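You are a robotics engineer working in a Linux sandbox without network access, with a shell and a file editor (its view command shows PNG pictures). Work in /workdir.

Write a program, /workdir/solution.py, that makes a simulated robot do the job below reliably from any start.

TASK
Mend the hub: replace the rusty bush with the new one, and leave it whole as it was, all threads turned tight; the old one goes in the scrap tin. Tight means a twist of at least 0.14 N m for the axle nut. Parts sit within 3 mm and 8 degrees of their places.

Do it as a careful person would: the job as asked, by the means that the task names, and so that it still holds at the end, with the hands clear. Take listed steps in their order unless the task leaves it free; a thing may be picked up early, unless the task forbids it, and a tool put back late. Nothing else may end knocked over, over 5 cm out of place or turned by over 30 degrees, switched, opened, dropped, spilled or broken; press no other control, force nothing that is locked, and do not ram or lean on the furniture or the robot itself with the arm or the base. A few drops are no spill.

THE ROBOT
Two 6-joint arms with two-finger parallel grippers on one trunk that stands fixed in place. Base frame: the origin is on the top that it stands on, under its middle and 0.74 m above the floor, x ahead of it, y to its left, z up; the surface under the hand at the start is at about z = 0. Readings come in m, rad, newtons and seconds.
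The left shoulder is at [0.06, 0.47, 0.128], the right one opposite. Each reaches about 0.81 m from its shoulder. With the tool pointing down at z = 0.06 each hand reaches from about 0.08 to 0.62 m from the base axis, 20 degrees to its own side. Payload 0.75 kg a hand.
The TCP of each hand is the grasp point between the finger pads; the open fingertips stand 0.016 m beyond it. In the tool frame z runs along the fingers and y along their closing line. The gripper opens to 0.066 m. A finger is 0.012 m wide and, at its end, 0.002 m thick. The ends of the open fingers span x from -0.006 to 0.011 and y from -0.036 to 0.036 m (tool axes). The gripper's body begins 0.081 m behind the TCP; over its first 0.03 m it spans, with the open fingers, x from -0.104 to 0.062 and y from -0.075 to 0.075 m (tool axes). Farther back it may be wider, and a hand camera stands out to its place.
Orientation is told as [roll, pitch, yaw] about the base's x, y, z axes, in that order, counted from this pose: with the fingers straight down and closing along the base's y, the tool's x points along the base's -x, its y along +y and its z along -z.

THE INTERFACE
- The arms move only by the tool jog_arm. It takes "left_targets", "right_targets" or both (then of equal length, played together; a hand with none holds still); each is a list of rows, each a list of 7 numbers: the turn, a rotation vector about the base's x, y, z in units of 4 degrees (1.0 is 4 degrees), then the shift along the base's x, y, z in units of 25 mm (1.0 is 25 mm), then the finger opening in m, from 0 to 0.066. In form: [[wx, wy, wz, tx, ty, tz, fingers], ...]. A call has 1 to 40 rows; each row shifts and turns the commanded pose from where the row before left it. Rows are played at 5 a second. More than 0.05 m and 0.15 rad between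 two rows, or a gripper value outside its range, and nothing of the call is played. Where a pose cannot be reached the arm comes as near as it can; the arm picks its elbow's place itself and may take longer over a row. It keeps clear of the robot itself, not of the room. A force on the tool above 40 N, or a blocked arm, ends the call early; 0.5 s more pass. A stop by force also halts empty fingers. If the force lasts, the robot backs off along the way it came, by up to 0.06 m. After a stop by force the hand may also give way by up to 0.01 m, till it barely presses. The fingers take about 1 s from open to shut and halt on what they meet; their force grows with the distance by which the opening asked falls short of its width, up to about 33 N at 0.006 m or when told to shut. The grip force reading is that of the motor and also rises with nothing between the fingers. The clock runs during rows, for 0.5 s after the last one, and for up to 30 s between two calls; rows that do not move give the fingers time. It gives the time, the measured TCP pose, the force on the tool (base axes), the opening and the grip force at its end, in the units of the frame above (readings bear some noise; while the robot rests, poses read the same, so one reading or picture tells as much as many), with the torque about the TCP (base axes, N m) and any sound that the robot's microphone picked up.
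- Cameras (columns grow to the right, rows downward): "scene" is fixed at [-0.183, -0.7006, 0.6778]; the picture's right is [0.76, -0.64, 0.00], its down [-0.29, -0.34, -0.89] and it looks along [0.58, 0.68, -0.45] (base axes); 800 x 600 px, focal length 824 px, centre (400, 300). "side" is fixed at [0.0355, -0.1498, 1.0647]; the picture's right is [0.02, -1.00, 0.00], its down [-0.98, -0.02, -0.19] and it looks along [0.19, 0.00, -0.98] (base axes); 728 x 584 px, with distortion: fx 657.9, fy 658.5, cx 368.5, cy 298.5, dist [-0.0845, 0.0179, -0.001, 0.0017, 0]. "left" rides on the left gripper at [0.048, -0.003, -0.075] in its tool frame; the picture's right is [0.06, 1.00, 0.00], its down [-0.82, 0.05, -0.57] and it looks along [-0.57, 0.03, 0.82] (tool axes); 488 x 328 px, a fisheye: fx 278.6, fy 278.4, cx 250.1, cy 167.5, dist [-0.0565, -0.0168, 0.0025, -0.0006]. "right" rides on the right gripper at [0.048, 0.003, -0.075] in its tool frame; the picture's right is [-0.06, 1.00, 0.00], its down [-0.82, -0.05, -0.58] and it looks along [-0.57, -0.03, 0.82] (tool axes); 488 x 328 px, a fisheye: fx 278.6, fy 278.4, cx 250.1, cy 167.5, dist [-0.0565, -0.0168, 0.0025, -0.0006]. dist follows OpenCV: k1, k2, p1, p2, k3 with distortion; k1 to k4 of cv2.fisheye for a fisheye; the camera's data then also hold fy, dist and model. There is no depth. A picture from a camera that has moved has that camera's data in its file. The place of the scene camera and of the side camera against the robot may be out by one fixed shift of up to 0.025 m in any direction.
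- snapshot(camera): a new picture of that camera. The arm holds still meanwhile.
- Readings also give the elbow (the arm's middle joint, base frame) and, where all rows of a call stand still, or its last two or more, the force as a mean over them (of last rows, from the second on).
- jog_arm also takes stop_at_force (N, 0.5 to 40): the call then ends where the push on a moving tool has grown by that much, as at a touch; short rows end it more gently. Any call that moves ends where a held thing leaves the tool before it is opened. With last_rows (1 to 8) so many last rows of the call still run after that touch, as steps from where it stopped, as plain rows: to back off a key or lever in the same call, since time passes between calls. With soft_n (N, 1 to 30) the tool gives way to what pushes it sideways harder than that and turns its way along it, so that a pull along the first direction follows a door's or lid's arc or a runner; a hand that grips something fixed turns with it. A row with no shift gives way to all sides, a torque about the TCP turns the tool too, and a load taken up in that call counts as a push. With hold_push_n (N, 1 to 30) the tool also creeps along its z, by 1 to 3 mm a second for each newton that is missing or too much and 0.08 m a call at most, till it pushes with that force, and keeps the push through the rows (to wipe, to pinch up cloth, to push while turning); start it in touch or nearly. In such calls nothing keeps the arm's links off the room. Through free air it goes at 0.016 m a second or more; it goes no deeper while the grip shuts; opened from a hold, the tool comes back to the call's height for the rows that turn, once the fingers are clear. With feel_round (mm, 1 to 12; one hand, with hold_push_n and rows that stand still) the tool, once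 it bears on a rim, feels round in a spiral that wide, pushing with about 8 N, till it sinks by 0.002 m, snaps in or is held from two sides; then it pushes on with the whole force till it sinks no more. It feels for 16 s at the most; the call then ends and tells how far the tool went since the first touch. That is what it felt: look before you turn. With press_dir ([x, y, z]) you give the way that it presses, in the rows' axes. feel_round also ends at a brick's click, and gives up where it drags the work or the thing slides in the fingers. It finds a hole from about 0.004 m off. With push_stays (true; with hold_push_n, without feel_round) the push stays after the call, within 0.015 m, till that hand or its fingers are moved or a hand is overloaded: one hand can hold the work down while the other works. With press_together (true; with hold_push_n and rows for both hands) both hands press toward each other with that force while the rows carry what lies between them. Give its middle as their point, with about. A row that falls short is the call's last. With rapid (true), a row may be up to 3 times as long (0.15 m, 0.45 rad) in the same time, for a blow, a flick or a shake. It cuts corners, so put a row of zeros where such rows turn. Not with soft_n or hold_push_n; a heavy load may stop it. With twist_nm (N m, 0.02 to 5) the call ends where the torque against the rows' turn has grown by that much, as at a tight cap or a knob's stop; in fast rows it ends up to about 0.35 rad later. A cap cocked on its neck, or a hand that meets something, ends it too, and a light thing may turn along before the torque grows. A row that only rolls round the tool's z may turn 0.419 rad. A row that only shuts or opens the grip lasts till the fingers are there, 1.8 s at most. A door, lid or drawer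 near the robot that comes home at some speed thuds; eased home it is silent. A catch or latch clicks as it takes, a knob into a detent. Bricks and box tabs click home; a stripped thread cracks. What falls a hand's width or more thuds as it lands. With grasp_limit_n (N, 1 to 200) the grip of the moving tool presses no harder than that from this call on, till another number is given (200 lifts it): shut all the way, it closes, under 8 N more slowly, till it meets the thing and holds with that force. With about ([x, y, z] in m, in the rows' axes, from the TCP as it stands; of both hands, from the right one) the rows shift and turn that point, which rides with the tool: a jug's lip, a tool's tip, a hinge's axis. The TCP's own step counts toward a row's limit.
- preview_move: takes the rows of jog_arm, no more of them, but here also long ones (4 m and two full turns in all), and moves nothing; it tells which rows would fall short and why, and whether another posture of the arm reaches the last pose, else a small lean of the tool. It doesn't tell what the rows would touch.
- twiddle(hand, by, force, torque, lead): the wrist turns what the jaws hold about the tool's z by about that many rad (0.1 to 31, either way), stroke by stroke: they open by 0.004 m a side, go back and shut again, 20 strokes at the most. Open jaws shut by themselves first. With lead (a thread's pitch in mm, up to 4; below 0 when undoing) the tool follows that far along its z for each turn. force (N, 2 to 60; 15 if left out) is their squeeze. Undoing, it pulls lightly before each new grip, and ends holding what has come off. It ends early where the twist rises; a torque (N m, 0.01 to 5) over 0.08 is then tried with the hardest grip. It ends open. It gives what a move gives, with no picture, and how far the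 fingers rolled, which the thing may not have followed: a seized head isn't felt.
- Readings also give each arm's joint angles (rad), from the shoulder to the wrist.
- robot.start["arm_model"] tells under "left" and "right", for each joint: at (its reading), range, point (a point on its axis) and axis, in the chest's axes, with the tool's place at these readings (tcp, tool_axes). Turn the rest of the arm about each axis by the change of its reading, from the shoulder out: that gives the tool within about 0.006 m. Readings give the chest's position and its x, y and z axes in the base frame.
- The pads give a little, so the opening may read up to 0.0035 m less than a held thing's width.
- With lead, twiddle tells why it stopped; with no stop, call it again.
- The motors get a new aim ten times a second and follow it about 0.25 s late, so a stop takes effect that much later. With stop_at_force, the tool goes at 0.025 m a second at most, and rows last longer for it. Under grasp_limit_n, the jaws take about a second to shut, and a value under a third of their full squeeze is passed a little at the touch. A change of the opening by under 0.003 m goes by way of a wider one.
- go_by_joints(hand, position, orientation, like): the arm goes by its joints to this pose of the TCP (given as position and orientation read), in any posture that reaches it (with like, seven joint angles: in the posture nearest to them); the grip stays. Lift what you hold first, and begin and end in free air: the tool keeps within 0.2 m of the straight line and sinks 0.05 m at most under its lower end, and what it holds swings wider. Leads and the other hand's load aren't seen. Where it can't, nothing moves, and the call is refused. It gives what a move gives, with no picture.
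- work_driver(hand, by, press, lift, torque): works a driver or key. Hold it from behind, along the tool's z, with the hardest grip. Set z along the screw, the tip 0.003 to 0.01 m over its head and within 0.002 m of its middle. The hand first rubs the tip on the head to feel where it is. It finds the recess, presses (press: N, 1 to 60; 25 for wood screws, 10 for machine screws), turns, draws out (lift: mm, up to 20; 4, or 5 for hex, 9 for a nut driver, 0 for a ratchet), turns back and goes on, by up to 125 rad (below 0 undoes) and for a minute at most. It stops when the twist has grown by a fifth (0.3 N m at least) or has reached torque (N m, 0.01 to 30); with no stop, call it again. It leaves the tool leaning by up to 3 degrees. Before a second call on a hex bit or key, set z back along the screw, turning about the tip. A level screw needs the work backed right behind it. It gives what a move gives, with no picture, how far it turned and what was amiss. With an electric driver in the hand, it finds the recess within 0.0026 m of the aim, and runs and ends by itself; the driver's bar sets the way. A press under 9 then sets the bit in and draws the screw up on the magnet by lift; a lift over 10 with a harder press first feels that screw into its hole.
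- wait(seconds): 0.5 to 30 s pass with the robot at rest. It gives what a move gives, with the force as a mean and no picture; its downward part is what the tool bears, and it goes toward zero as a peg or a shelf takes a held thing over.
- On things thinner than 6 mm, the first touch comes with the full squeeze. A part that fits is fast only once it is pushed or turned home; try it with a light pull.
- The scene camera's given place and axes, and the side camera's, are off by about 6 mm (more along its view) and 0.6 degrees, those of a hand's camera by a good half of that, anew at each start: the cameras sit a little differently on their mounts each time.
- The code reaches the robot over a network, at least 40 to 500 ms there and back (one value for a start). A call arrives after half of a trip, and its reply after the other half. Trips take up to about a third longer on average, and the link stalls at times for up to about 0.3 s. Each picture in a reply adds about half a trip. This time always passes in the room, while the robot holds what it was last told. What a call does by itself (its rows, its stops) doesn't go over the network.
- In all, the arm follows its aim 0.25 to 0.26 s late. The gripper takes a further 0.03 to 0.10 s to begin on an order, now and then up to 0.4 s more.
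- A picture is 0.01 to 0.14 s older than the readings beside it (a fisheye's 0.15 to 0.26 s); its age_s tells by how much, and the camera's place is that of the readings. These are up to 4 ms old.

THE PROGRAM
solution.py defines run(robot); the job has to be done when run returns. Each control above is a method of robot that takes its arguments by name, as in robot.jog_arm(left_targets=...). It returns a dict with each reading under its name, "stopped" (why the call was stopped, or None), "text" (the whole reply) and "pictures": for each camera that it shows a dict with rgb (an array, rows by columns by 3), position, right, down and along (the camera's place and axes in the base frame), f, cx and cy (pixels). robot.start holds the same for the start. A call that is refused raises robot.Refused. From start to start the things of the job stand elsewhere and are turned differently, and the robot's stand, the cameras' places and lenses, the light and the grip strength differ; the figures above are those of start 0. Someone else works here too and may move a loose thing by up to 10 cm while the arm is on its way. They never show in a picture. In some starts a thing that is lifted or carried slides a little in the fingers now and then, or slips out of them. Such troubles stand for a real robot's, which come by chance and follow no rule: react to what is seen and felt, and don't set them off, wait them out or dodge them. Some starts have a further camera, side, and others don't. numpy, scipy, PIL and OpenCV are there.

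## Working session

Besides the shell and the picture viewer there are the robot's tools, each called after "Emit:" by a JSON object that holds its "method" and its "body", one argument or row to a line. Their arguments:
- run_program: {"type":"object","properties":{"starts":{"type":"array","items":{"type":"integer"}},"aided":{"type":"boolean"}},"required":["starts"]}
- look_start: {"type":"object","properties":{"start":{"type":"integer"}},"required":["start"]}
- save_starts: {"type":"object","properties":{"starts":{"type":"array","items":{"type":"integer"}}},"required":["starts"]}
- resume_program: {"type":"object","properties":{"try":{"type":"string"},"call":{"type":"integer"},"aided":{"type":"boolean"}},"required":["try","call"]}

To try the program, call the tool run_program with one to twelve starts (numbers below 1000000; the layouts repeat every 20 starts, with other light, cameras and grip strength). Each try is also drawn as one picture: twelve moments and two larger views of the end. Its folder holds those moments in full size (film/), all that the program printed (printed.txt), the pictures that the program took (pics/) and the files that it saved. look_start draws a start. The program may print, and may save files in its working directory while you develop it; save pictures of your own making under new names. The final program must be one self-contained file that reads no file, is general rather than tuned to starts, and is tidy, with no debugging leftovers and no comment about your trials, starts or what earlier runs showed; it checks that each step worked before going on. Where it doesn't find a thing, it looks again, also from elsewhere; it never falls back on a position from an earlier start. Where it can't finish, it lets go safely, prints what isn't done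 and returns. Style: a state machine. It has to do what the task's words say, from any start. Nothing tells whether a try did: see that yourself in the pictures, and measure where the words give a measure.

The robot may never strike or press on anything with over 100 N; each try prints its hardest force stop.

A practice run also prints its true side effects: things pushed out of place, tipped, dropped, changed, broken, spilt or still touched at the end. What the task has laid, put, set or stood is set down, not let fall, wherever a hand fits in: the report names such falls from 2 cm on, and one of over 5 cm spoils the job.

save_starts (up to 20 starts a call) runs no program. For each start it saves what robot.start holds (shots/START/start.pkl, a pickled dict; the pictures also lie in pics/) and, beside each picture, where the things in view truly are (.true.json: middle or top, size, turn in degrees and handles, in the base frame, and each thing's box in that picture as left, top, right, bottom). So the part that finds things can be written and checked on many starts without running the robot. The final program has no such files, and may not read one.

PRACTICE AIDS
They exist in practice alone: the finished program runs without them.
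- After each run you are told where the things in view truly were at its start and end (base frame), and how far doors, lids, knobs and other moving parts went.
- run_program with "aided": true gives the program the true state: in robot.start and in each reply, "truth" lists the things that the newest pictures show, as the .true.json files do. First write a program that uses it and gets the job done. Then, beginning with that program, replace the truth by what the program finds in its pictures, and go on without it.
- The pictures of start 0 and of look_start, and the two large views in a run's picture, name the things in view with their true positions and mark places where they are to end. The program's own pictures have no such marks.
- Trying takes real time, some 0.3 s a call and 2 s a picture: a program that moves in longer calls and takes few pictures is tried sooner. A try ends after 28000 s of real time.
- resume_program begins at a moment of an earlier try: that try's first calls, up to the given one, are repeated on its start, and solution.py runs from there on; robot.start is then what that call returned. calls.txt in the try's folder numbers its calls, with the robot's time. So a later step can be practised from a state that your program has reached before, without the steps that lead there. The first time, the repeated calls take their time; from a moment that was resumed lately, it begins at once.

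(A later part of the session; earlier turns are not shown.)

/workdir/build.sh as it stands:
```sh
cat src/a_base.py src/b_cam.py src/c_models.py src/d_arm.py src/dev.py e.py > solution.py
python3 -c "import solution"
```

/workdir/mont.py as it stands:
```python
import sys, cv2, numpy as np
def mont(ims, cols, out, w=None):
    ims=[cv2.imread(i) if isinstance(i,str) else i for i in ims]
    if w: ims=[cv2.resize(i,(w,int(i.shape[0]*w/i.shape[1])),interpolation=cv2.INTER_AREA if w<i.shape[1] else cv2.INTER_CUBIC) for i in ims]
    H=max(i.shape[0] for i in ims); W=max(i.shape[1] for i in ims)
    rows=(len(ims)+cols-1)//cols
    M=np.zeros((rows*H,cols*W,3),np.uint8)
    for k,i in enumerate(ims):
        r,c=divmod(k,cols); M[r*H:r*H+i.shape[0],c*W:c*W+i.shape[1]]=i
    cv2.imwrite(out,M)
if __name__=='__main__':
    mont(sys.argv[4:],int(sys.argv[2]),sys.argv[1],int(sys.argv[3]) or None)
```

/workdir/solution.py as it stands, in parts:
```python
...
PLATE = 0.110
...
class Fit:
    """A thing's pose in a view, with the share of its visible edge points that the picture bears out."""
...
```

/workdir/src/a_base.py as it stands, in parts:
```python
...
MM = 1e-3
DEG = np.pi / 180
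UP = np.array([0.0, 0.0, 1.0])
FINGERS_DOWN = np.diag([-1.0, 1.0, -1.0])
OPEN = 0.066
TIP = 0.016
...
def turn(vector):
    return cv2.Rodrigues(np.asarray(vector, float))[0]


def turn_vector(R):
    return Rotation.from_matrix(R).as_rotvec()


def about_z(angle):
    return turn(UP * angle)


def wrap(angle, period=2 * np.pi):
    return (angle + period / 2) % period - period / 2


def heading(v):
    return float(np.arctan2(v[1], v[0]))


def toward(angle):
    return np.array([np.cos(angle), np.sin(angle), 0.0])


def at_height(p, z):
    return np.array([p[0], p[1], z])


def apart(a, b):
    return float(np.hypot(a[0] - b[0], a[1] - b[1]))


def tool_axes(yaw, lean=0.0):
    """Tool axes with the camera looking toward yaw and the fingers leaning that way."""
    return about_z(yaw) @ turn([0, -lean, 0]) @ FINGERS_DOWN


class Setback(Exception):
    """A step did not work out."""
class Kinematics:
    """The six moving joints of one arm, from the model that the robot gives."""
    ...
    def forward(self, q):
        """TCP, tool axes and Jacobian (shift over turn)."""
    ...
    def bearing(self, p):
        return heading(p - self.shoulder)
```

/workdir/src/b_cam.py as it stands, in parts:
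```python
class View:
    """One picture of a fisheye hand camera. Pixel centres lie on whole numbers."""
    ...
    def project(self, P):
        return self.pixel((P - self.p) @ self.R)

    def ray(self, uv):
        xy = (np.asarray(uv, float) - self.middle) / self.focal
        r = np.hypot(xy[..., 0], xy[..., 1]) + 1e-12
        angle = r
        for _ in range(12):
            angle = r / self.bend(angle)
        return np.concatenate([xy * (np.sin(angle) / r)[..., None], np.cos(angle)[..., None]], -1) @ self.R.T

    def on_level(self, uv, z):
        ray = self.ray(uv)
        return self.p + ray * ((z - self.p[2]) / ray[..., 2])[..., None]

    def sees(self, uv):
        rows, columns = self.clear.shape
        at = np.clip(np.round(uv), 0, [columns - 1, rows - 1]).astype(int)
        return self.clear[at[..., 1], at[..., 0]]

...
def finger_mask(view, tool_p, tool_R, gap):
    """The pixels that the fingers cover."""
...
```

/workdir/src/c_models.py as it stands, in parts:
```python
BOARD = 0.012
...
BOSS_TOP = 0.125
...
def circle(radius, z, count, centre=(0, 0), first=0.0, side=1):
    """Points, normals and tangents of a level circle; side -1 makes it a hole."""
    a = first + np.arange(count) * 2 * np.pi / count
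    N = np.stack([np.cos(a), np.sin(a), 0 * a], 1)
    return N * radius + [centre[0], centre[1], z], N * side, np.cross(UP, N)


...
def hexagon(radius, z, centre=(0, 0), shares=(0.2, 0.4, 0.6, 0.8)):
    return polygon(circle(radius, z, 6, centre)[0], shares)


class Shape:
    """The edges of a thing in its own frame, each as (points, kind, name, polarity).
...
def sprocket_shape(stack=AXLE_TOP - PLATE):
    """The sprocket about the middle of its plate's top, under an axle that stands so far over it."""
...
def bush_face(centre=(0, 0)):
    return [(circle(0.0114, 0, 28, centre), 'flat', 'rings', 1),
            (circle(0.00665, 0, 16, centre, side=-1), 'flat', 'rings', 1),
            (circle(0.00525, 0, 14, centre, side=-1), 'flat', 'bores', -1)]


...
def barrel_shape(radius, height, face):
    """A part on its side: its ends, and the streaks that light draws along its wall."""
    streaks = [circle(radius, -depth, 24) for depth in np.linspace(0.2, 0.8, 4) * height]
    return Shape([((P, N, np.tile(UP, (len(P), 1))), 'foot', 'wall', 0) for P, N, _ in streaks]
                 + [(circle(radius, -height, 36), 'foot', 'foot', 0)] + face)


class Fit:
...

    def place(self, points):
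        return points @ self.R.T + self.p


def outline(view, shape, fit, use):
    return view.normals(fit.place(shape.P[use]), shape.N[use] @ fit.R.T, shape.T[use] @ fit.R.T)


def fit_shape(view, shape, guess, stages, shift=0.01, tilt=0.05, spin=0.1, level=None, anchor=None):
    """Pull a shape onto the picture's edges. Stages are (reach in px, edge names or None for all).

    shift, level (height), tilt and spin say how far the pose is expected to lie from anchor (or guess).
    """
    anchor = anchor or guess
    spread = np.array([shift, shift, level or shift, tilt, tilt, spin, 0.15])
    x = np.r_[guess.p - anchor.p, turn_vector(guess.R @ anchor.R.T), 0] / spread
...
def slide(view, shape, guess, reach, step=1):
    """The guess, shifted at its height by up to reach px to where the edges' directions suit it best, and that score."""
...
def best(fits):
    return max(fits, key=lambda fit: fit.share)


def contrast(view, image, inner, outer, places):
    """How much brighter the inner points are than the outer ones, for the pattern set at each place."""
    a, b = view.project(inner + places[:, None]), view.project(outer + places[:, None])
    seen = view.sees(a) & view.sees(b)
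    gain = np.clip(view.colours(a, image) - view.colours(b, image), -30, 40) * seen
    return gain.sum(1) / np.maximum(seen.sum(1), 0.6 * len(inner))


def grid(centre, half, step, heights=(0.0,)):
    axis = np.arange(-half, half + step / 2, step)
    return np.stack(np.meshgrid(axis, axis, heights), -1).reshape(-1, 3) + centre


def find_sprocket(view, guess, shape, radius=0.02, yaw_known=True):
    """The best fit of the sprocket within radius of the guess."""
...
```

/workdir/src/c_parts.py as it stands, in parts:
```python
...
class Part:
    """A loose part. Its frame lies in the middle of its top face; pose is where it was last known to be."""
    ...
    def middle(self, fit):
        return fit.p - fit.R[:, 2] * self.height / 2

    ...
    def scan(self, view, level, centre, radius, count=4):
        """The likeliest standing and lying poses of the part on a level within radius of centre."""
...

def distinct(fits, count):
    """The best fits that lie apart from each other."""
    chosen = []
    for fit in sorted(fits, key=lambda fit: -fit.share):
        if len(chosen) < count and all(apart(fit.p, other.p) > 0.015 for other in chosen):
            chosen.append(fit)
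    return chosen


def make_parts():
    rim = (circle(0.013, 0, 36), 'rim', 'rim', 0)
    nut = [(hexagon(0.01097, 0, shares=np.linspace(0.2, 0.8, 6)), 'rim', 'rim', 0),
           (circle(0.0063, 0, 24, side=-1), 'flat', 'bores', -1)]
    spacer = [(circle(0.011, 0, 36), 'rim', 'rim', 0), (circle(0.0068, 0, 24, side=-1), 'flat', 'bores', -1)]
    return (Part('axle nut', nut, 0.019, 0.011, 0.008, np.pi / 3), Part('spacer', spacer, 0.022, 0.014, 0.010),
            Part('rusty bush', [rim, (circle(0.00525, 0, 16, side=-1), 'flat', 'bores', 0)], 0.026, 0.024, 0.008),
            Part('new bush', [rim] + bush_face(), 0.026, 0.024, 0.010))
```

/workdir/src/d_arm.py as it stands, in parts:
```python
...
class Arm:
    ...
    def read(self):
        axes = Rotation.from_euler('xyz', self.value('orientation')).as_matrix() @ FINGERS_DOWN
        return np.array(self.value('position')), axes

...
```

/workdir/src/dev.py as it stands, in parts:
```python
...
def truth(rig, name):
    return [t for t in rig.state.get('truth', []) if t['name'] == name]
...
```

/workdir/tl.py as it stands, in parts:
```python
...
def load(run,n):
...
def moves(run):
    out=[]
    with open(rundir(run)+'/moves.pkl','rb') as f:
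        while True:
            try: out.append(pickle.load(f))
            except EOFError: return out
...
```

View /workdir/v/a.png

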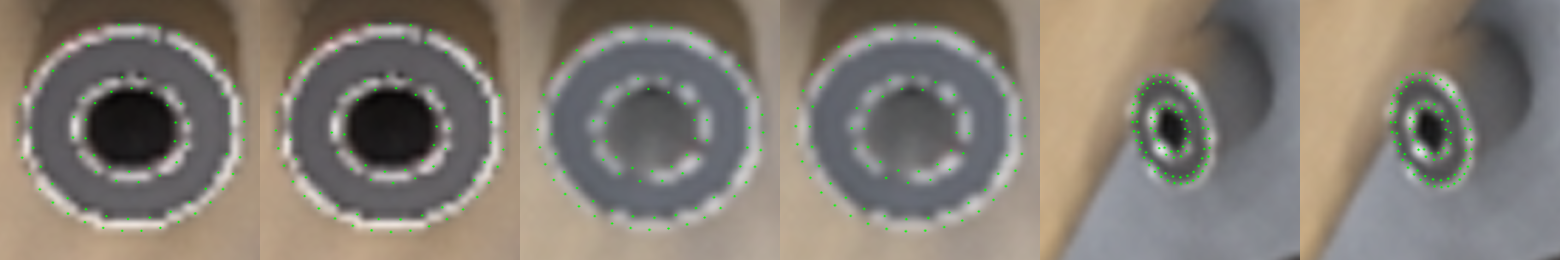

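```bash
cd /workdir && python3 - <<'E'
s=open('src/c_parts.py').read()
s=s.replace("    rim = (circle(0.013, 0, 36), 'rim', 'rim', 0)\n","")
s=s.replace("""            Part('rusty bush', [rim, (circle(0.00525, 0, 16, side=-1), 'flat', 'bores', 0)], 0.026, 0.024, 0.008),
            Part('new bush', [rim] + bush_face(), 0.026, 0.024, 0.010))""","""            Part('rusty bush', rusty, 0.026, 0.024, 0.008), Part('new bush', steel, 0.026, 0.024, 0.010))""")
s=s.replace("    return (Part('axle nut'","""    rusty = [(circle(0.013, 0, 36), 'rim', 'rim', 0), (circle(0.00525, 0, 16, side=-1), 'flat', 'bores', 0)]
    steel = [(circle(0.013, 0, 36), 'rim', 'rim', -1)] + bush_face()
    return (Part('axle nut'""")
s+='''

def scan_sprocket(view, shape, height, centre, radius):
    """The best fit of the sprocket with its plate at about that height within radius of centre."""
    image = cv2.GaussianBlur(view.image[..., 0], (0, 0), 2)
    places = grid(at_height(centre, height), radius, 0.008)
    score = contrast(view, image, circle(0.056, 0, 24)[0], circle(0.077, 0, 24)[0], places)
    rough = distinct([Fit(places[k], np.eye(3), score[k]) for k in np.argsort(-score)[:200]], 3, 0.05)
    return best(find_sprocket(view, fit, shape, 0.012, False) for fit in rough)


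def find_tin(view):
    """The pose of the red tin's rim, if the picture shows the whole of it."""
    red, green, blue = np.moveaxis(cv2.GaussianBlur(view.image, (0, 0), 1), 2, 0)
    mask = (red > 1.35 * green + 12) & (green - blue < 0.22 * (red - green)) & view.clear
    found = []
    for contour in cv2.findContours(mask.astype(np.uint8), cv2.RETR_EXTERNAL, cv2.CHAIN_APPROX_NONE)[0]:
        rim = contour[:, 0].astype(float)
        if len(rim) < 80 or view.ray(rim)[:, 2].max() > -0.3:
            continue
        (x, y), sides, angle = cv2.minAreaRect((view.on_level(rim, 0.036)[:, :2] / MM).astype(np.float32))
        cut = np.mean([~view.sees(rim + step) for step in ((2, 0), (-2, 0), (0, 2), (0, -2))])
        if 92 < max(sides) < 135 and 70 < min(sides) < 108 and cut < 0.1:
            found.append(Fit([x * MM, y * MM, 0.036], about_z(angle * DEG + np.pi / 2 * (sides[0] < sides[1])), 1 - cut))
    return best(found) if found else None
'''
s=s.replace("def distinct(fits, count):","def distinct(fits, count, spacing=0.015):").replace("other.p) > 0.015 for","other.p) > spacing for")
open('src/c_parts.py','w').write(s)
E
cat > t.py <<'E'
from tl import *
nut,spacer,old,new=make_parts()
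for r,ks in (('010',(4,5,6,11,12,13,29,30)),('014',(0,1,2,3,4,5))):
  for k in ks:
    v=load(r,k); out=f'{r} {k}'
    for P,n in ((nut,'axle nut'),(spacer,'axle spacer'),(new,'bush')):
        U,L=P.scan(v,0.006,np.array([.25,.25,0]),0.15); t=v.truth.get(n)
        out+=f' || {n[-4:]} '+' '.join((f'{np.round((P.middle(f)-t["centre"])*1000,0)}' if t and apart(P.middle(f),t["centre"])<.015 else '')+f'{f.share:.2f}' for f in U[:3])+f' L {L[0].share:.2f}'
    print(out)
S=sprocket_shape()
for s in (7,16,5,8,10,19):
    r=f'015_start{s}'; n=len(glob.glob(f'runs/{r}/snap*.pkl')); T=pickle.load(open(f'shots/{s}/T.pkl','rb')); c=np.array(T['gold sprocket']['centre'])
    out=f'{s}'; seen=set()
    for k in range(2,n):
        v=load(r,k)
        if v.meta['arm'] not in seen:
            seen.add(v.meta['arm']); t=time.time(); f=scan_sprocket(v,S,PLATE,np.array([.33,0,0]),.16)
            out+=f" | {np.round((f.p-at_height(c,PLATE))*1000)} {wrap(f.yaw-T['gold sprocket']['yaw']*DEG,np.pi)/DEG:.0f} {f.share:.2f} {time.time()-t:.1f}s"
        if k>=n-5:
            f=find_tin(v)
            if f: out+=f" T{k}{np.round((f.p-T['scrap tin']['centre'])[:2]*1000)} {wrap(f.yaw-T['scrap tin']['yaw']*DEG,np.pi)/DEG:.0f} {f.share:.2f}"
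    print(out)
E
python3 t.py
```

```text
010 4 ||  nut [ 4. -1. -4.]0.69 0.37 0.20 L 0.29 || acer 0.63 0.37 0.27 L 0.31 || bush 0.16 0.24 0.22 L 0.24
010 5 ||  nut [ 4.  1. -2.]1.00 0.42 0.40 L 0.34 || acer 0.67 0.28 0.18 L 0.21 || bush 0.32 0.25 0.14 L 0.20
010 6 ||  nut [ 4.  1. -4.]1.00 0.48 0.52 L 0.32 || acer 0.70 0.33 0.40 L 0.32 || bush 0.20 0.16 0.25 L 0.26
010 11 ||  nut [ 5. -1. -5.]0.95 0.55 0.42 L 0.38 || acer 0.74 [ 4. -0. -4.]0.52 0.45 L 0.27 || bush 0.24 0.28 0.11 L 0.31
010 12 ||  nut [ 6. -2. -5.]0.96 0.35 0.53 L 0.29 || acer 0.77 [ 2.  1. -0.]0.96 0.43 L 0.24 || bush 0.35 0.21 0.23 L 0.20
010 13 ||  nut [ 5. -2. -5.]1.00 0.35 0.32 L 0.42 || acer [ 3.  1. -2.]0.97 0.80 0.50 L 0.35 || bush 0.22 0.15 0.18 L 0.25
010 29 ||  nut 0.38 0.48 0.43 L 0.28 || acer 0.36 0.33 0.38 L 0.25 || bush 1.00 0.21 0.20 L 0.27
010 30 ||  nut 0.35 0.32 0.30 L 0.29 || acer 0.33 0.37 0.23 L 0.27 || bush 1.00 0.19 0.15 L 0.24
014 0 ||  nut [ 4. -1. -5.]0.97 0.48 0.61 L 0.36 || acer 0.78 [ 4. -1. -4.]1.00 0.58 L 0.43 || bush 0.55 0.18 0.24 L 0.35
014 1 ||  nut [ 4. -2. -4.]1.00 0.37 0.67 L 0.36 || acer 0.75 0.60 [ 3. -0. -1.]1.00 L 0.42 || bush 0.55 0.21 0.22 L 0.28
014 2 ||  nut [ 5. -2. -4.]0.97 0.66 [-5. 12. -5.]0.48 L 0.35 || acer 0.73 [ 3. -0. -2.]1.00 0.42 L 0.41 || bush 0.26 0.19 0.26 L 0.27
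014 3 ||  nut [ 4. -2. -4.]1.00 0.58 0.40 L 0.31 || acer 0.75 [ 3.  0. -2.]1.00 0.45 L 0.42 || bush 0.19 0.18 0.19 L 0.26
014 4 ||  nut [  5.  -2. -11.]1.00 0.77 0.38 L 0.37 || acer [  3.  -1. -10.]1.00 0.97 0.30 L 0.40 || bush 0.28 0.21 0.18 L 0.34
014 5 ||  nut 0.36 L 0.16 || acer  L 0.18 || bush  L 0.24
7 | [ 10. -27.  -8.] -5 0.94 0.6s | [ -5. -12.   5.] -3 0.90 0.6s T12[-5. -2.] 0 1.00
16 | [-12.   5.   1.] -1 0.90 0.6s | [1. 6. 3.] 3 0.87 0.9s T12[ 7. -0.] -1 1.00
5 | [10. -3.  2.] 0 0.96 0.9s | [-5. -2.  3.] -2 0.89 0.5s T14[-4. -4.] -1 0.95
8 | [ 3. -8.  4.] -2 0.78 0.6s | [-3. -3.  5.] -0 0.76 0.6s T12[ 1. -3.] -1 0.96
10 | [  9. -10.  -2.] -2 0.95 0.6s | [-10.  -5.   4.] 0 0.90 0.6s T15[-3. -2.] -0 0.95
19 | [-5. -3.  1.] 0 0.97 0.6s | [10. -7.  8.] 0 0.91 0.6s T14[6. 0.] -0 0.98
```

```bash
cd /workdir && cat > src/c_parts.py <<'E'


FINE = ((3, None), (2, None), (1.5, None))


class Part:
    """A loose part, with its frame in the middle of its top face.

    pose is where it was last known to be, and seated tells that this is its place on the hub.
    """

    boss = 0.0
    period = None
    sure = 0.85

    def __init__(self, name, face, width, height, depth):
        self.name, self.width, self.height, self.depth = name, width, height, depth
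        self.radius = width / 2
        self.shape, self.barrel = Shape(face), barrel_shape(width / 2, height, face[:1])
        self.pinch = np.array([0.003, 0, TIP - 0.004])
        self.pose, self.seated = None, False

    def hull(self):
        return np.vstack([circle(self.radius, z, 16)[0] for z in (0, -self.height)])

    def middle(self, fit):
        return fit.p - fit.R[:, 2] * self.height / 2

    def standing(self, spot, yaw=0.0):
        return Fit(spot + UP * self.height, about_z(yaw))

    def lying(self, spot, yaw):
        """On its side, with the top face toward yaw."""
        R = about_z(yaw) @ turn([0, np.pi / 2, 0]) @ about_z(np.pi / 2)
        return Fit(spot + UP * self.width / 2 + R[:, 2] * self.height / 2, R)

    def hold(self, yaw, lean):
        """Its pose in a tool that takes it from above, turned against it by yaw."""
        R = tool_axes(yaw, lean)
        below = 0.004 * np.cos(lean) + 0.005 * abs(np.sin(lean))
        return Fit(UP * (self.boss - self.depth + below) - R @ self.pinch, R).inverse()

    def spins(self):
        """The turns about its axis that make no difference on the hub."""
        return np.arange(-180, 180, 10) * DEG

    def locate(self, view, guess, radius, heights=(-0.006, 0, 0.006), tilt=0.015):
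        """The best fit of its face within radius of the guess."""
        sight = guess.p - view.p
        reach = int(radius / np.linalg.norm(sight) * view.focal[0]) + 1
        spins = np.arange(-0.5, 0.5, 0.2) * self.period + 0.1 * self.period if self.period else [0.0]
        rough = [best(slide(view, self.shape, Fit(guess.p + sight * height / sight[2], guess.R @ about_z(spin)), reach)
                      for spin in spins) for height in heights]
        return best(fit_shape(view, self.shape, fit, FINE, 0.005, tilt, 0.15 if self.period else tilt) for fit in rough)

    def scan(self, view, level, centre, radius, count=4):
        """The likeliest standing and lying poses of the part on a level within radius of centre."""
        rows, columns = view.clear.shape
        tiles = np.stack(np.meshgrid(np.arange(20, columns, 40), np.arange(20, rows, 40)), -1).reshape(-1, 2)
        standing, lying = [], []
        for tile in tiles[view.ray(tiles)[:, 2] < -0.45]:
            spot = view.on_level(tile, level)
            if (apart(spot, centre) < radius + 0.1 * np.linalg.norm(spot - view.p)
                    and view.clear[tile[1] - 20:tile[1] + 20, tile[0] - 20:tile[0] + 20].any()):
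                standing.append(slide(view, self.shape, self.standing(spot), 20))
                lying += [slide(view, self.barrel, self.lying(spot, heading(view.p - spot) + yaw), 20, 2)
                          for yaw in np.arange(-90, 90, 15) * DEG]
        standing, lying = (distinct([fit for fit in fits if apart(fit.p, centre) < radius], count)
                           for fits in (standing, lying))
        return [self.locate(view, fit, 0.002) for fit in standing], lying


class Nut(Part):
    period = np.pi / 3

    def __init__(self):
        face = [(hexagon(0.01097, 0, shares=np.linspace(0.2, 0.8, 6)), 'rim', 'rim', 0),
                (circle(0.0063, 0, 24, side=-1), 'flat', 'bores', -1)]
        super().__init__('axle nut', face, 0.019, 0.011, 0.008)
        self.radius, self.pinch[0] = 0.011, 0.0


class Spacer(Part):
    def __init__(self):
        face = [(circle(0.011, 0, 36), 'rim', 'rim', 0), (circle(0.0068, 0, 24, side=-1), 'flat', 'bores', -1)]
        super().__init__('spacer', face, 0.022, 0.014, 0.010)


class NewBush(Part):
    sure = 0.68

    def __init__(self):
        super().__init__('new bush', [(circle(0.013, 0, 36), 'rim', 'rim', -1)] + bush_face(), 0.026, 0.024, 0.010)


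class RustyBush(Part):
    sure = 0.6

    def __init__(self):
        face = [(circle(0.013, 0, 36), 'rim', 'rim', 0), (circle(0.00525, 0, 16, side=-1), 'flat', 'bores', 0)]
        super().__init__('rusty bush', face, 0.026, 0.024, 0.0085)


class Sprocket(Part):
    """Its frame lies in the middle of its plate's top; it is taken by its boss."""

    boss = BOSS_TOP - PLATE
    sure = 0.6

    def __init__(self):
        super().__init__('sprocket', [(circle(0.069, 0, 36), 'rim', 'rim', 0)], 0.042, 0.026, 0.011)
        self.radius, self.shape = 0.069, sprocket_shape()

    def hull(self):
        return np.vstack([circle(radius, z, count)[0] for radius, z, count in (
            (0.069, -0.007, 36), (0.05, -0.007, 24), (0.04, -0.026, 20), (0.02, -0.026, 12))] + [-UP * 0.026])

    def spins(self):
        return [0.0]

    def locate(self, view, guess, radius, heights=None, tilt=None):
        return find_sprocket(view, guess, self.shape, radius)

    def scan(self, view, level, centre, radius, count=3):
        image = cv2.GaussianBlur(view.image[..., 0], (0, 0), 2)
        places = grid(at_height(centre, level + self.height), radius, 0.008)
        score = contrast(view, image, circle(0.056, 0, 24)[0], circle(0.077, 0, 24)[0], places)
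        rough = distinct([Fit(places[k], np.eye(3), score[k]) for k in np.argsort(-score)[:200]], count, 0.05)
        return [find_sprocket(view, fit, self.shape, 0.012, False) for fit in rough], []


def distinct(fits, count, spacing=0.015):
    """The best fits that lie apart from each other."""
    chosen = []
    for fit in sorted(fits, key=lambda fit: -fit.share):
        if len(chosen) < count and all(apart(fit.p, other.p) > spacing for other in chosen):
            chosen.append(fit)
    return chosen


def find_bare_hub(view, guess, shape, radius):
    sight = guess.p - view.p
    reach = int(radius / np.linalg.norm(sight) * view.focal[0]) + 1
    rough = best(slide(view, shape, Fit(guess.p + sight * height / sight[2], guess.R @ about_z(spin)), reach, 1 + reach // 20)
                 for height in np.arange(-2, 3) * 0.003 for spin in (-3 * DEG, 0, 3 * DEG))
    return fit_shape(view, shape, rough, ((4, None),) + FINE, tilt=0.04)


def is_red(colours):
    red, green, blue = np.moveaxis(colours, -1, 0)
    return (red > 1.35 * green + 12) & (green - blue < 0.22 * (red - green))


def find_tin(view):
    """The pose of the red tin's rim, if the picture shows the whole of it."""
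    mask = is_red(cv2.GaussianBlur(view.image, (0, 0), 1)) & view.clear
    found = []
    for contour in cv2.findContours(mask.astype(np.uint8), cv2.RETR_EXTERNAL, cv2.CHAIN_APPROX_NONE)[0]:
        rim = contour[:, 0].astype(float)
        if len(rim) < 80 or view.ray(rim)[:, 2].max() > -0.3:
            continue
        (x, y), sides, angle = cv2.minAreaRect((view.on_level(rim, 0.036)[:, :2] / MM).astype(np.float32))
        cut = np.mean([~view.sees(rim + step) for step in ((2, 0), (-2, 0), (0, 2), (0, -2))])
        if 92 < max(sides) < 135 and 70 < min(sides) < 108 and cut < 0.1:
            found.append(Fit([x * MM, y * MM, 0.036], about_z(angle * DEG + np.pi / 2 * (sides[0] < sides[1])), 1 - cut))
    return best(found) if found else None


def bare_places(view, centre, radius):
    """Places round centre, each at its height, and how far the picture is from showing bare ground within radius."""
    step = 0.003
    places = grid(at_height(centre, BOARD / 2), 0.18, step)
    size = int(round(np.sqrt(len(places))))
    uv = view.project(places).reshape(size, size, 2)
    colours = view.colours(uv, cv2.GaussianBlur(view.image, (0, 0), 1))
    shade = cv2.GaussianBlur(np.log(np.maximum(colours, 0) + 20), (0, 0), 0.7)
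    busy = np.hypot(cv2.Sobel(shade, -1, 1, 0), cv2.Sobel(shade, -1, 0, 1)).max(2)
    busy[~view.sees(uv) | is_red(colours)] = 9
    busy[[0, -1]] = busy[:, [0, -1]] = 9
    across = 2 * int(radius / step) + 1
    busy = cv2.dilate(busy, cv2.getStructuringElement(cv2.MORPH_ELLIPSE, (across, across)))
    wood = cv2.blur(shade[..., 0] - shade[..., 2], (7, 7)) > 0.16
    places[:, 2] = np.where(wood.ravel(), 0, BOARD)
    return places, busy.ravel()
E
python3 - <<'E'
s=open('src/c_models.py').read()
s=s.replace('''    def place(self, points):
        return points @ self.R.T + self.p
''','''    def place(self, points):
        return points @ self.R.T + self.p

    def __matmul__(self, other):
        return Fit(self.place(other.p), self.R @ other.R)

    def inverse(self):
        return Fit(-self.p @ self.R, self.R.T)

    def shifted(self, step):
        return Fit(self.p + step, self.R)

    def spun(self, angle):
        return Fit(self.p, about_z(angle) @ self.R)
''')
open('src/c_models.py','w').write(s)
E
cat > src/d_arm.py <<'E'


def hand_points(opening):
    """Points on the fingers, the gripper's body and its camera, in tool axes."""
    points = [(x, side * (opening / 2 + y), TIP - h) for h in np.linspace(0, 0.09, 16) for side in (-1, 1)
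              for x in np.linspace(-0.002 - 0.29 * h, 0.009 + 0.21 * h, 6) for y in (0.065 * h, 0.002 + 0.39 * h)]
    points += [(x, y, z) for x in np.linspace(-0.104, 0.062, 14) for y in np.linspace(-0.075, 0.075, 13)
               for z in (-0.076, -0.111)]
    points += [(x, y, z) for x, z in ((0.05, -0.068), (0.066, -0.06), (0.08, -0.08)) for y in np.linspace(-0.021, 0.021, 5)]
    return np.array(points)


class Arm:
    """One arm. Poses given to it and told by it are true ones: its readings, corrected by what its camera sees.

    Each joint sags under the arm's weight and sticks within a band round its command. The arm keeps track of the
    commanded pose (aim) and leads each joint by its sag, by its friction and by a bias that it learns as it moves.
    """

    FRICTION = np.array([0.002, 0.0115, 0.006, 0.003, 0.003, 0.003])

    def __init__(self, rig, name):
        self.rig, self.name = rig, name
        self.kin = Kinematics(rig.state, name)
        self.side = np.sign(self.kin.shoulder[1])
        self.home = Fit([0.28, 0.4 * self.side, 0.25], tool_axes(0))
        self.offsets, self.shift, self.bias = np.zeros(6), np.zeros(3), np.zeros(6)
        self.opening = OPEN
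        self.aim = self.read()
        view = View(rig.state['pictures'][name])
        self.mount = self.aim.inverse() @ Fit(view.p, view.R)
        self.part = self.hold = None
        self.update()

    def value(self, key):
        return self.rig.state[self.name + '_' + key]

    def read(self):
        return Fit(self.value('position'), Rotation.from_euler('xyz', self.value('orientation')).as_matrix() @ FINGERS_DOWN)

    def update(self):
        """Joints and true pose from the newest readings."""
        q, read = np.array(self.value('joint angles'))[self.kin.used], self.read()
        error, J = self.kin.error(q, read.p, read.R)
        weighted = J.T * [30, 30, 30, 1, 1, 1]
        self.q = q + np.linalg.solve(weighted @ J + np.eye(6), weighted @ error)
        self.tool = self.pose(self.q)
        self.gap = self.value('finger_gap')

    def pose(self, q):
        p, R, _ = self.kin.forward(q + self.offsets)
        return Fit(p + self.shift, R)

    def joints(self, pose, near=None):
        """The joint readings for a true pose; None if it is out of reach."""
        q = self.kin.inverse(pose.p - self.shift, pose.R, None if near is None else near + self.offsets)
        if q is not None and np.all((q - self.offsets > self.kin.low) & (q - self.offsets < self.kin.high)):
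            return q - self.offsets
        return None

    def stretch(self, pose):
        return self.kin.stretch(pose.p - self.shift, pose.R)

    def within_reach(self, pose, stretch=0.975):
        """The pose, leaning outward about its fingertips as far as it takes to reach it."""
        axis = np.cross(toward(self.kin.bearing(pose.p)), UP)
        tip = pose.place(UP * TIP)
        for lean in np.arange(0, 45, 0.5) * DEG:
            R = turn(axis * lean) @ pose.R
            leaning = Fit(tip - R[:, 2] * TIP, R)
            if self.stretch(leaning) <= stretch:
                break
        return leaning

    def points(self):
        """Points on the hand and on what it holds, in tool axes."""
        if self.part:
            return np.vstack([hand_points(self.part.width), self.hold.place(self.part.hull())])
        return hand_points(self.opening)

    def look(self):
        """A new picture, with the camera where it truly is as far as known, and the fingers masked."""
        view = View(self.rig.call('snapshot', camera=self.name)['pictures'][self.name])
        camera = self.tool @ self.mount
        view.p, view.R = camera.p, camera.R
        view.clear &= ~finger_mask(view, self.tool.p, self.tool.R, self.gap)
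        return view

    def correct(self, seen, true):
        """Take over the correction under which a thing seen at one pose lies at its true pose."""
        tool = true @ seen.inverse() @ self.tool
        for _ in range(3):
            error, J = self.kin.error(self.q + self.offsets, tool.p, tool.R)
            spread = J[3:].T * np.array([1, 1, 0.3, 1, 1, 1])[:, None]
            self.offsets = self.offsets + spread @ np.linalg.solve(J[3:] @ spread, error[3:])
        self.shift = tool.p - self.kin.forward(self.q + self.offsets)[0]
        self.update()

    def play(self, poses, **options):
        """Command these poses (as read, not corrected) one row after the other; tells whether all were played."""
        for first in range(0, len(poses), 40):
            rows = []
            for pose in poses[first:first + 40]:
                step = np.r_[turn_vector(pose.R @ self.aim.R.T) / (4 * DEG), (pose.p - self.aim.p) / 0.025]
                rows.append([float(v) for v in step] + [self.opening])
                self.aim = pose
            reply = self.rig.call('jog_arm', **{self.name + '_targets': rows}, **options)
            short = bool(reply['stopped']) or 'out of reach' in reply['text']
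            if short:
                self.aim = self.read()
            if self.part and self.gap < self.part.width - 0.005:
                raise Setback(f'the {self.part.name} slipped out')
            if short:
                return False
        return True

    def go_home(self):
        """Go by the joints, which makes the commanded pose known."""
        angles = Rotation.from_matrix(self.home.R @ FINGERS_DOWN).as_euler('xyz')
        self.rig.call('go_by_joints', hand=self.name, position=self.home.p.tolist(), orientation=angles.tolist())
        self.aim = self.home

    def sag(self, q):
        p, R, _ = self.kin.forward(q)
        return np.array([0, 0.0025 - 0.043 * apart(p - 0.12 * R[:, 2], self.kin.shoulder), -0.008, 0, 0, 0]) + self.bias

    def follow(self, path, free=True):
        """Run through these joint readings, each joint led by its friction, and leave each in the middle of its band."""
        steps = np.diff(np.vstack([self.q, path]), axis=0)
        leads = np.sign(steps) * (np.abs(steps).sum(0) > 0.001) * self.FRICTION
        commands = [(self.q, leads[0]), *zip(path, leads)] + [(path[-1], leads[-1])] * 2 + [(path[-1], 0)]
        if not self.play([Fit(*self.kin.forward(q + self.sag(q) + lead)[:2]) for q, lead in commands]):
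            raise Setback(f'the {self.name} arm was stopped')
        if free:
            self.bias = np.clip(self.bias + 0.3 * (path[-1] - self.q) * (leads[-1] != 0), -0.03, 0.03)

    def line(self, q, pose, speed):
        """Joint readings along the straight line from q to a pose, about speed apart."""
        goal = self.joints(pose)
        if goal is None:
            raise Setback(f'the {self.name} arm cannot reach {np.round(pose.p, 3)}')
        first, swing = self.pose(q).p, np.abs(goal - q)
        count = int(max(np.linalg.norm(pose.p - first) / speed, swing.sum() / 0.2, swing.max() / 0.1)) + 1
        path = []
        for share in np.arange(1, count + 1) / count:
            between = q + (goal - q) * share
            straight = self.joints(Fit(first + (pose.p - first) * share, self.pose(between).R), between)
            path.append(between if straight is None else straight)
        return path

    def move(self, *poses, speed=0.025, free=True):
        path = [self.q]
        for pose in poses:
            path += self.line(path[-1], pose, speed)
        self.follow(np.array(path[1:]), free)

    def nudge(self, pose):
        """A small correction that leaves the stiff shoulder alone and lets the tool tip a little instead."""
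        error, J = self.kin.error(self.q + self.offsets, pose.p - self.shift, pose.R)
        weight = np.array([1, 1, 1, 0.03, 0.03, 0.05])
        J[:, 1] = 0
        self.follow((self.q + np.linalg.lstsq(J * weight[:, None], error * weight, rcond=1e-6)[0])[None])

    def near(self, pose, within):
        return (apart(self.tool.p, pose.p) < within and abs(self.tool.p[2] - pose.p[2]) < 1.5 * within
                and np.linalg.norm(turn_vector(pose.R @ self.tool.R.T)) < 1.5 * DEG)

    def settle(self, pose, within=0.8 * MM, tries=5):
        for _ in range(tries):
            if self.near(pose, within):
                return
            if self.near(pose, 2.5 * MM):
                self.nudge(pose)
            else:
                self.move(pose, speed=0.015)

    def roll(self, angle, step=0.4, **options):
        """Turn the last joint alone, anticlockwise from above; tells whether it went all the way."""
        count = int(abs(angle) / step) + 1
        return self.play([Fit(self.aim.p, self.aim.R @ about_z(-angle * k / count)) for k in range(1, count + 1)], **options)

    def fingers(self, opening):
        self.opening = float(np.clip(opening, 0, OPEN))
        self.play([self.aim] * 2)


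class Rig:
    """The robot with its newest readings."""

    def __init__(self, robot):
        self.robot = robot
        self.state = dict(robot.start)
        self.left, self.right = Arm(self, 'left'), Arm(self, 'right')

    def call(self, control, **arguments):
        try:
            reply = getattr(self.robot, control)(**arguments)
        except self.robot.Refused as refusal:
            raise Setback(f'{control} was refused: {refusal}') from refusal
        self.state.update(reply)
        self.left.update()
        self.right.update()
        return reply
E
grep -n "refus\|Refus" -r runs/*/printed.txt | head -3
```

```text
runs/008_start13/printed.txt:32:    raise Refused(got["refused"])
runs/008_start13/printed.txt:33:Refused: row 1 steps farther than a row can; nothing moved
```

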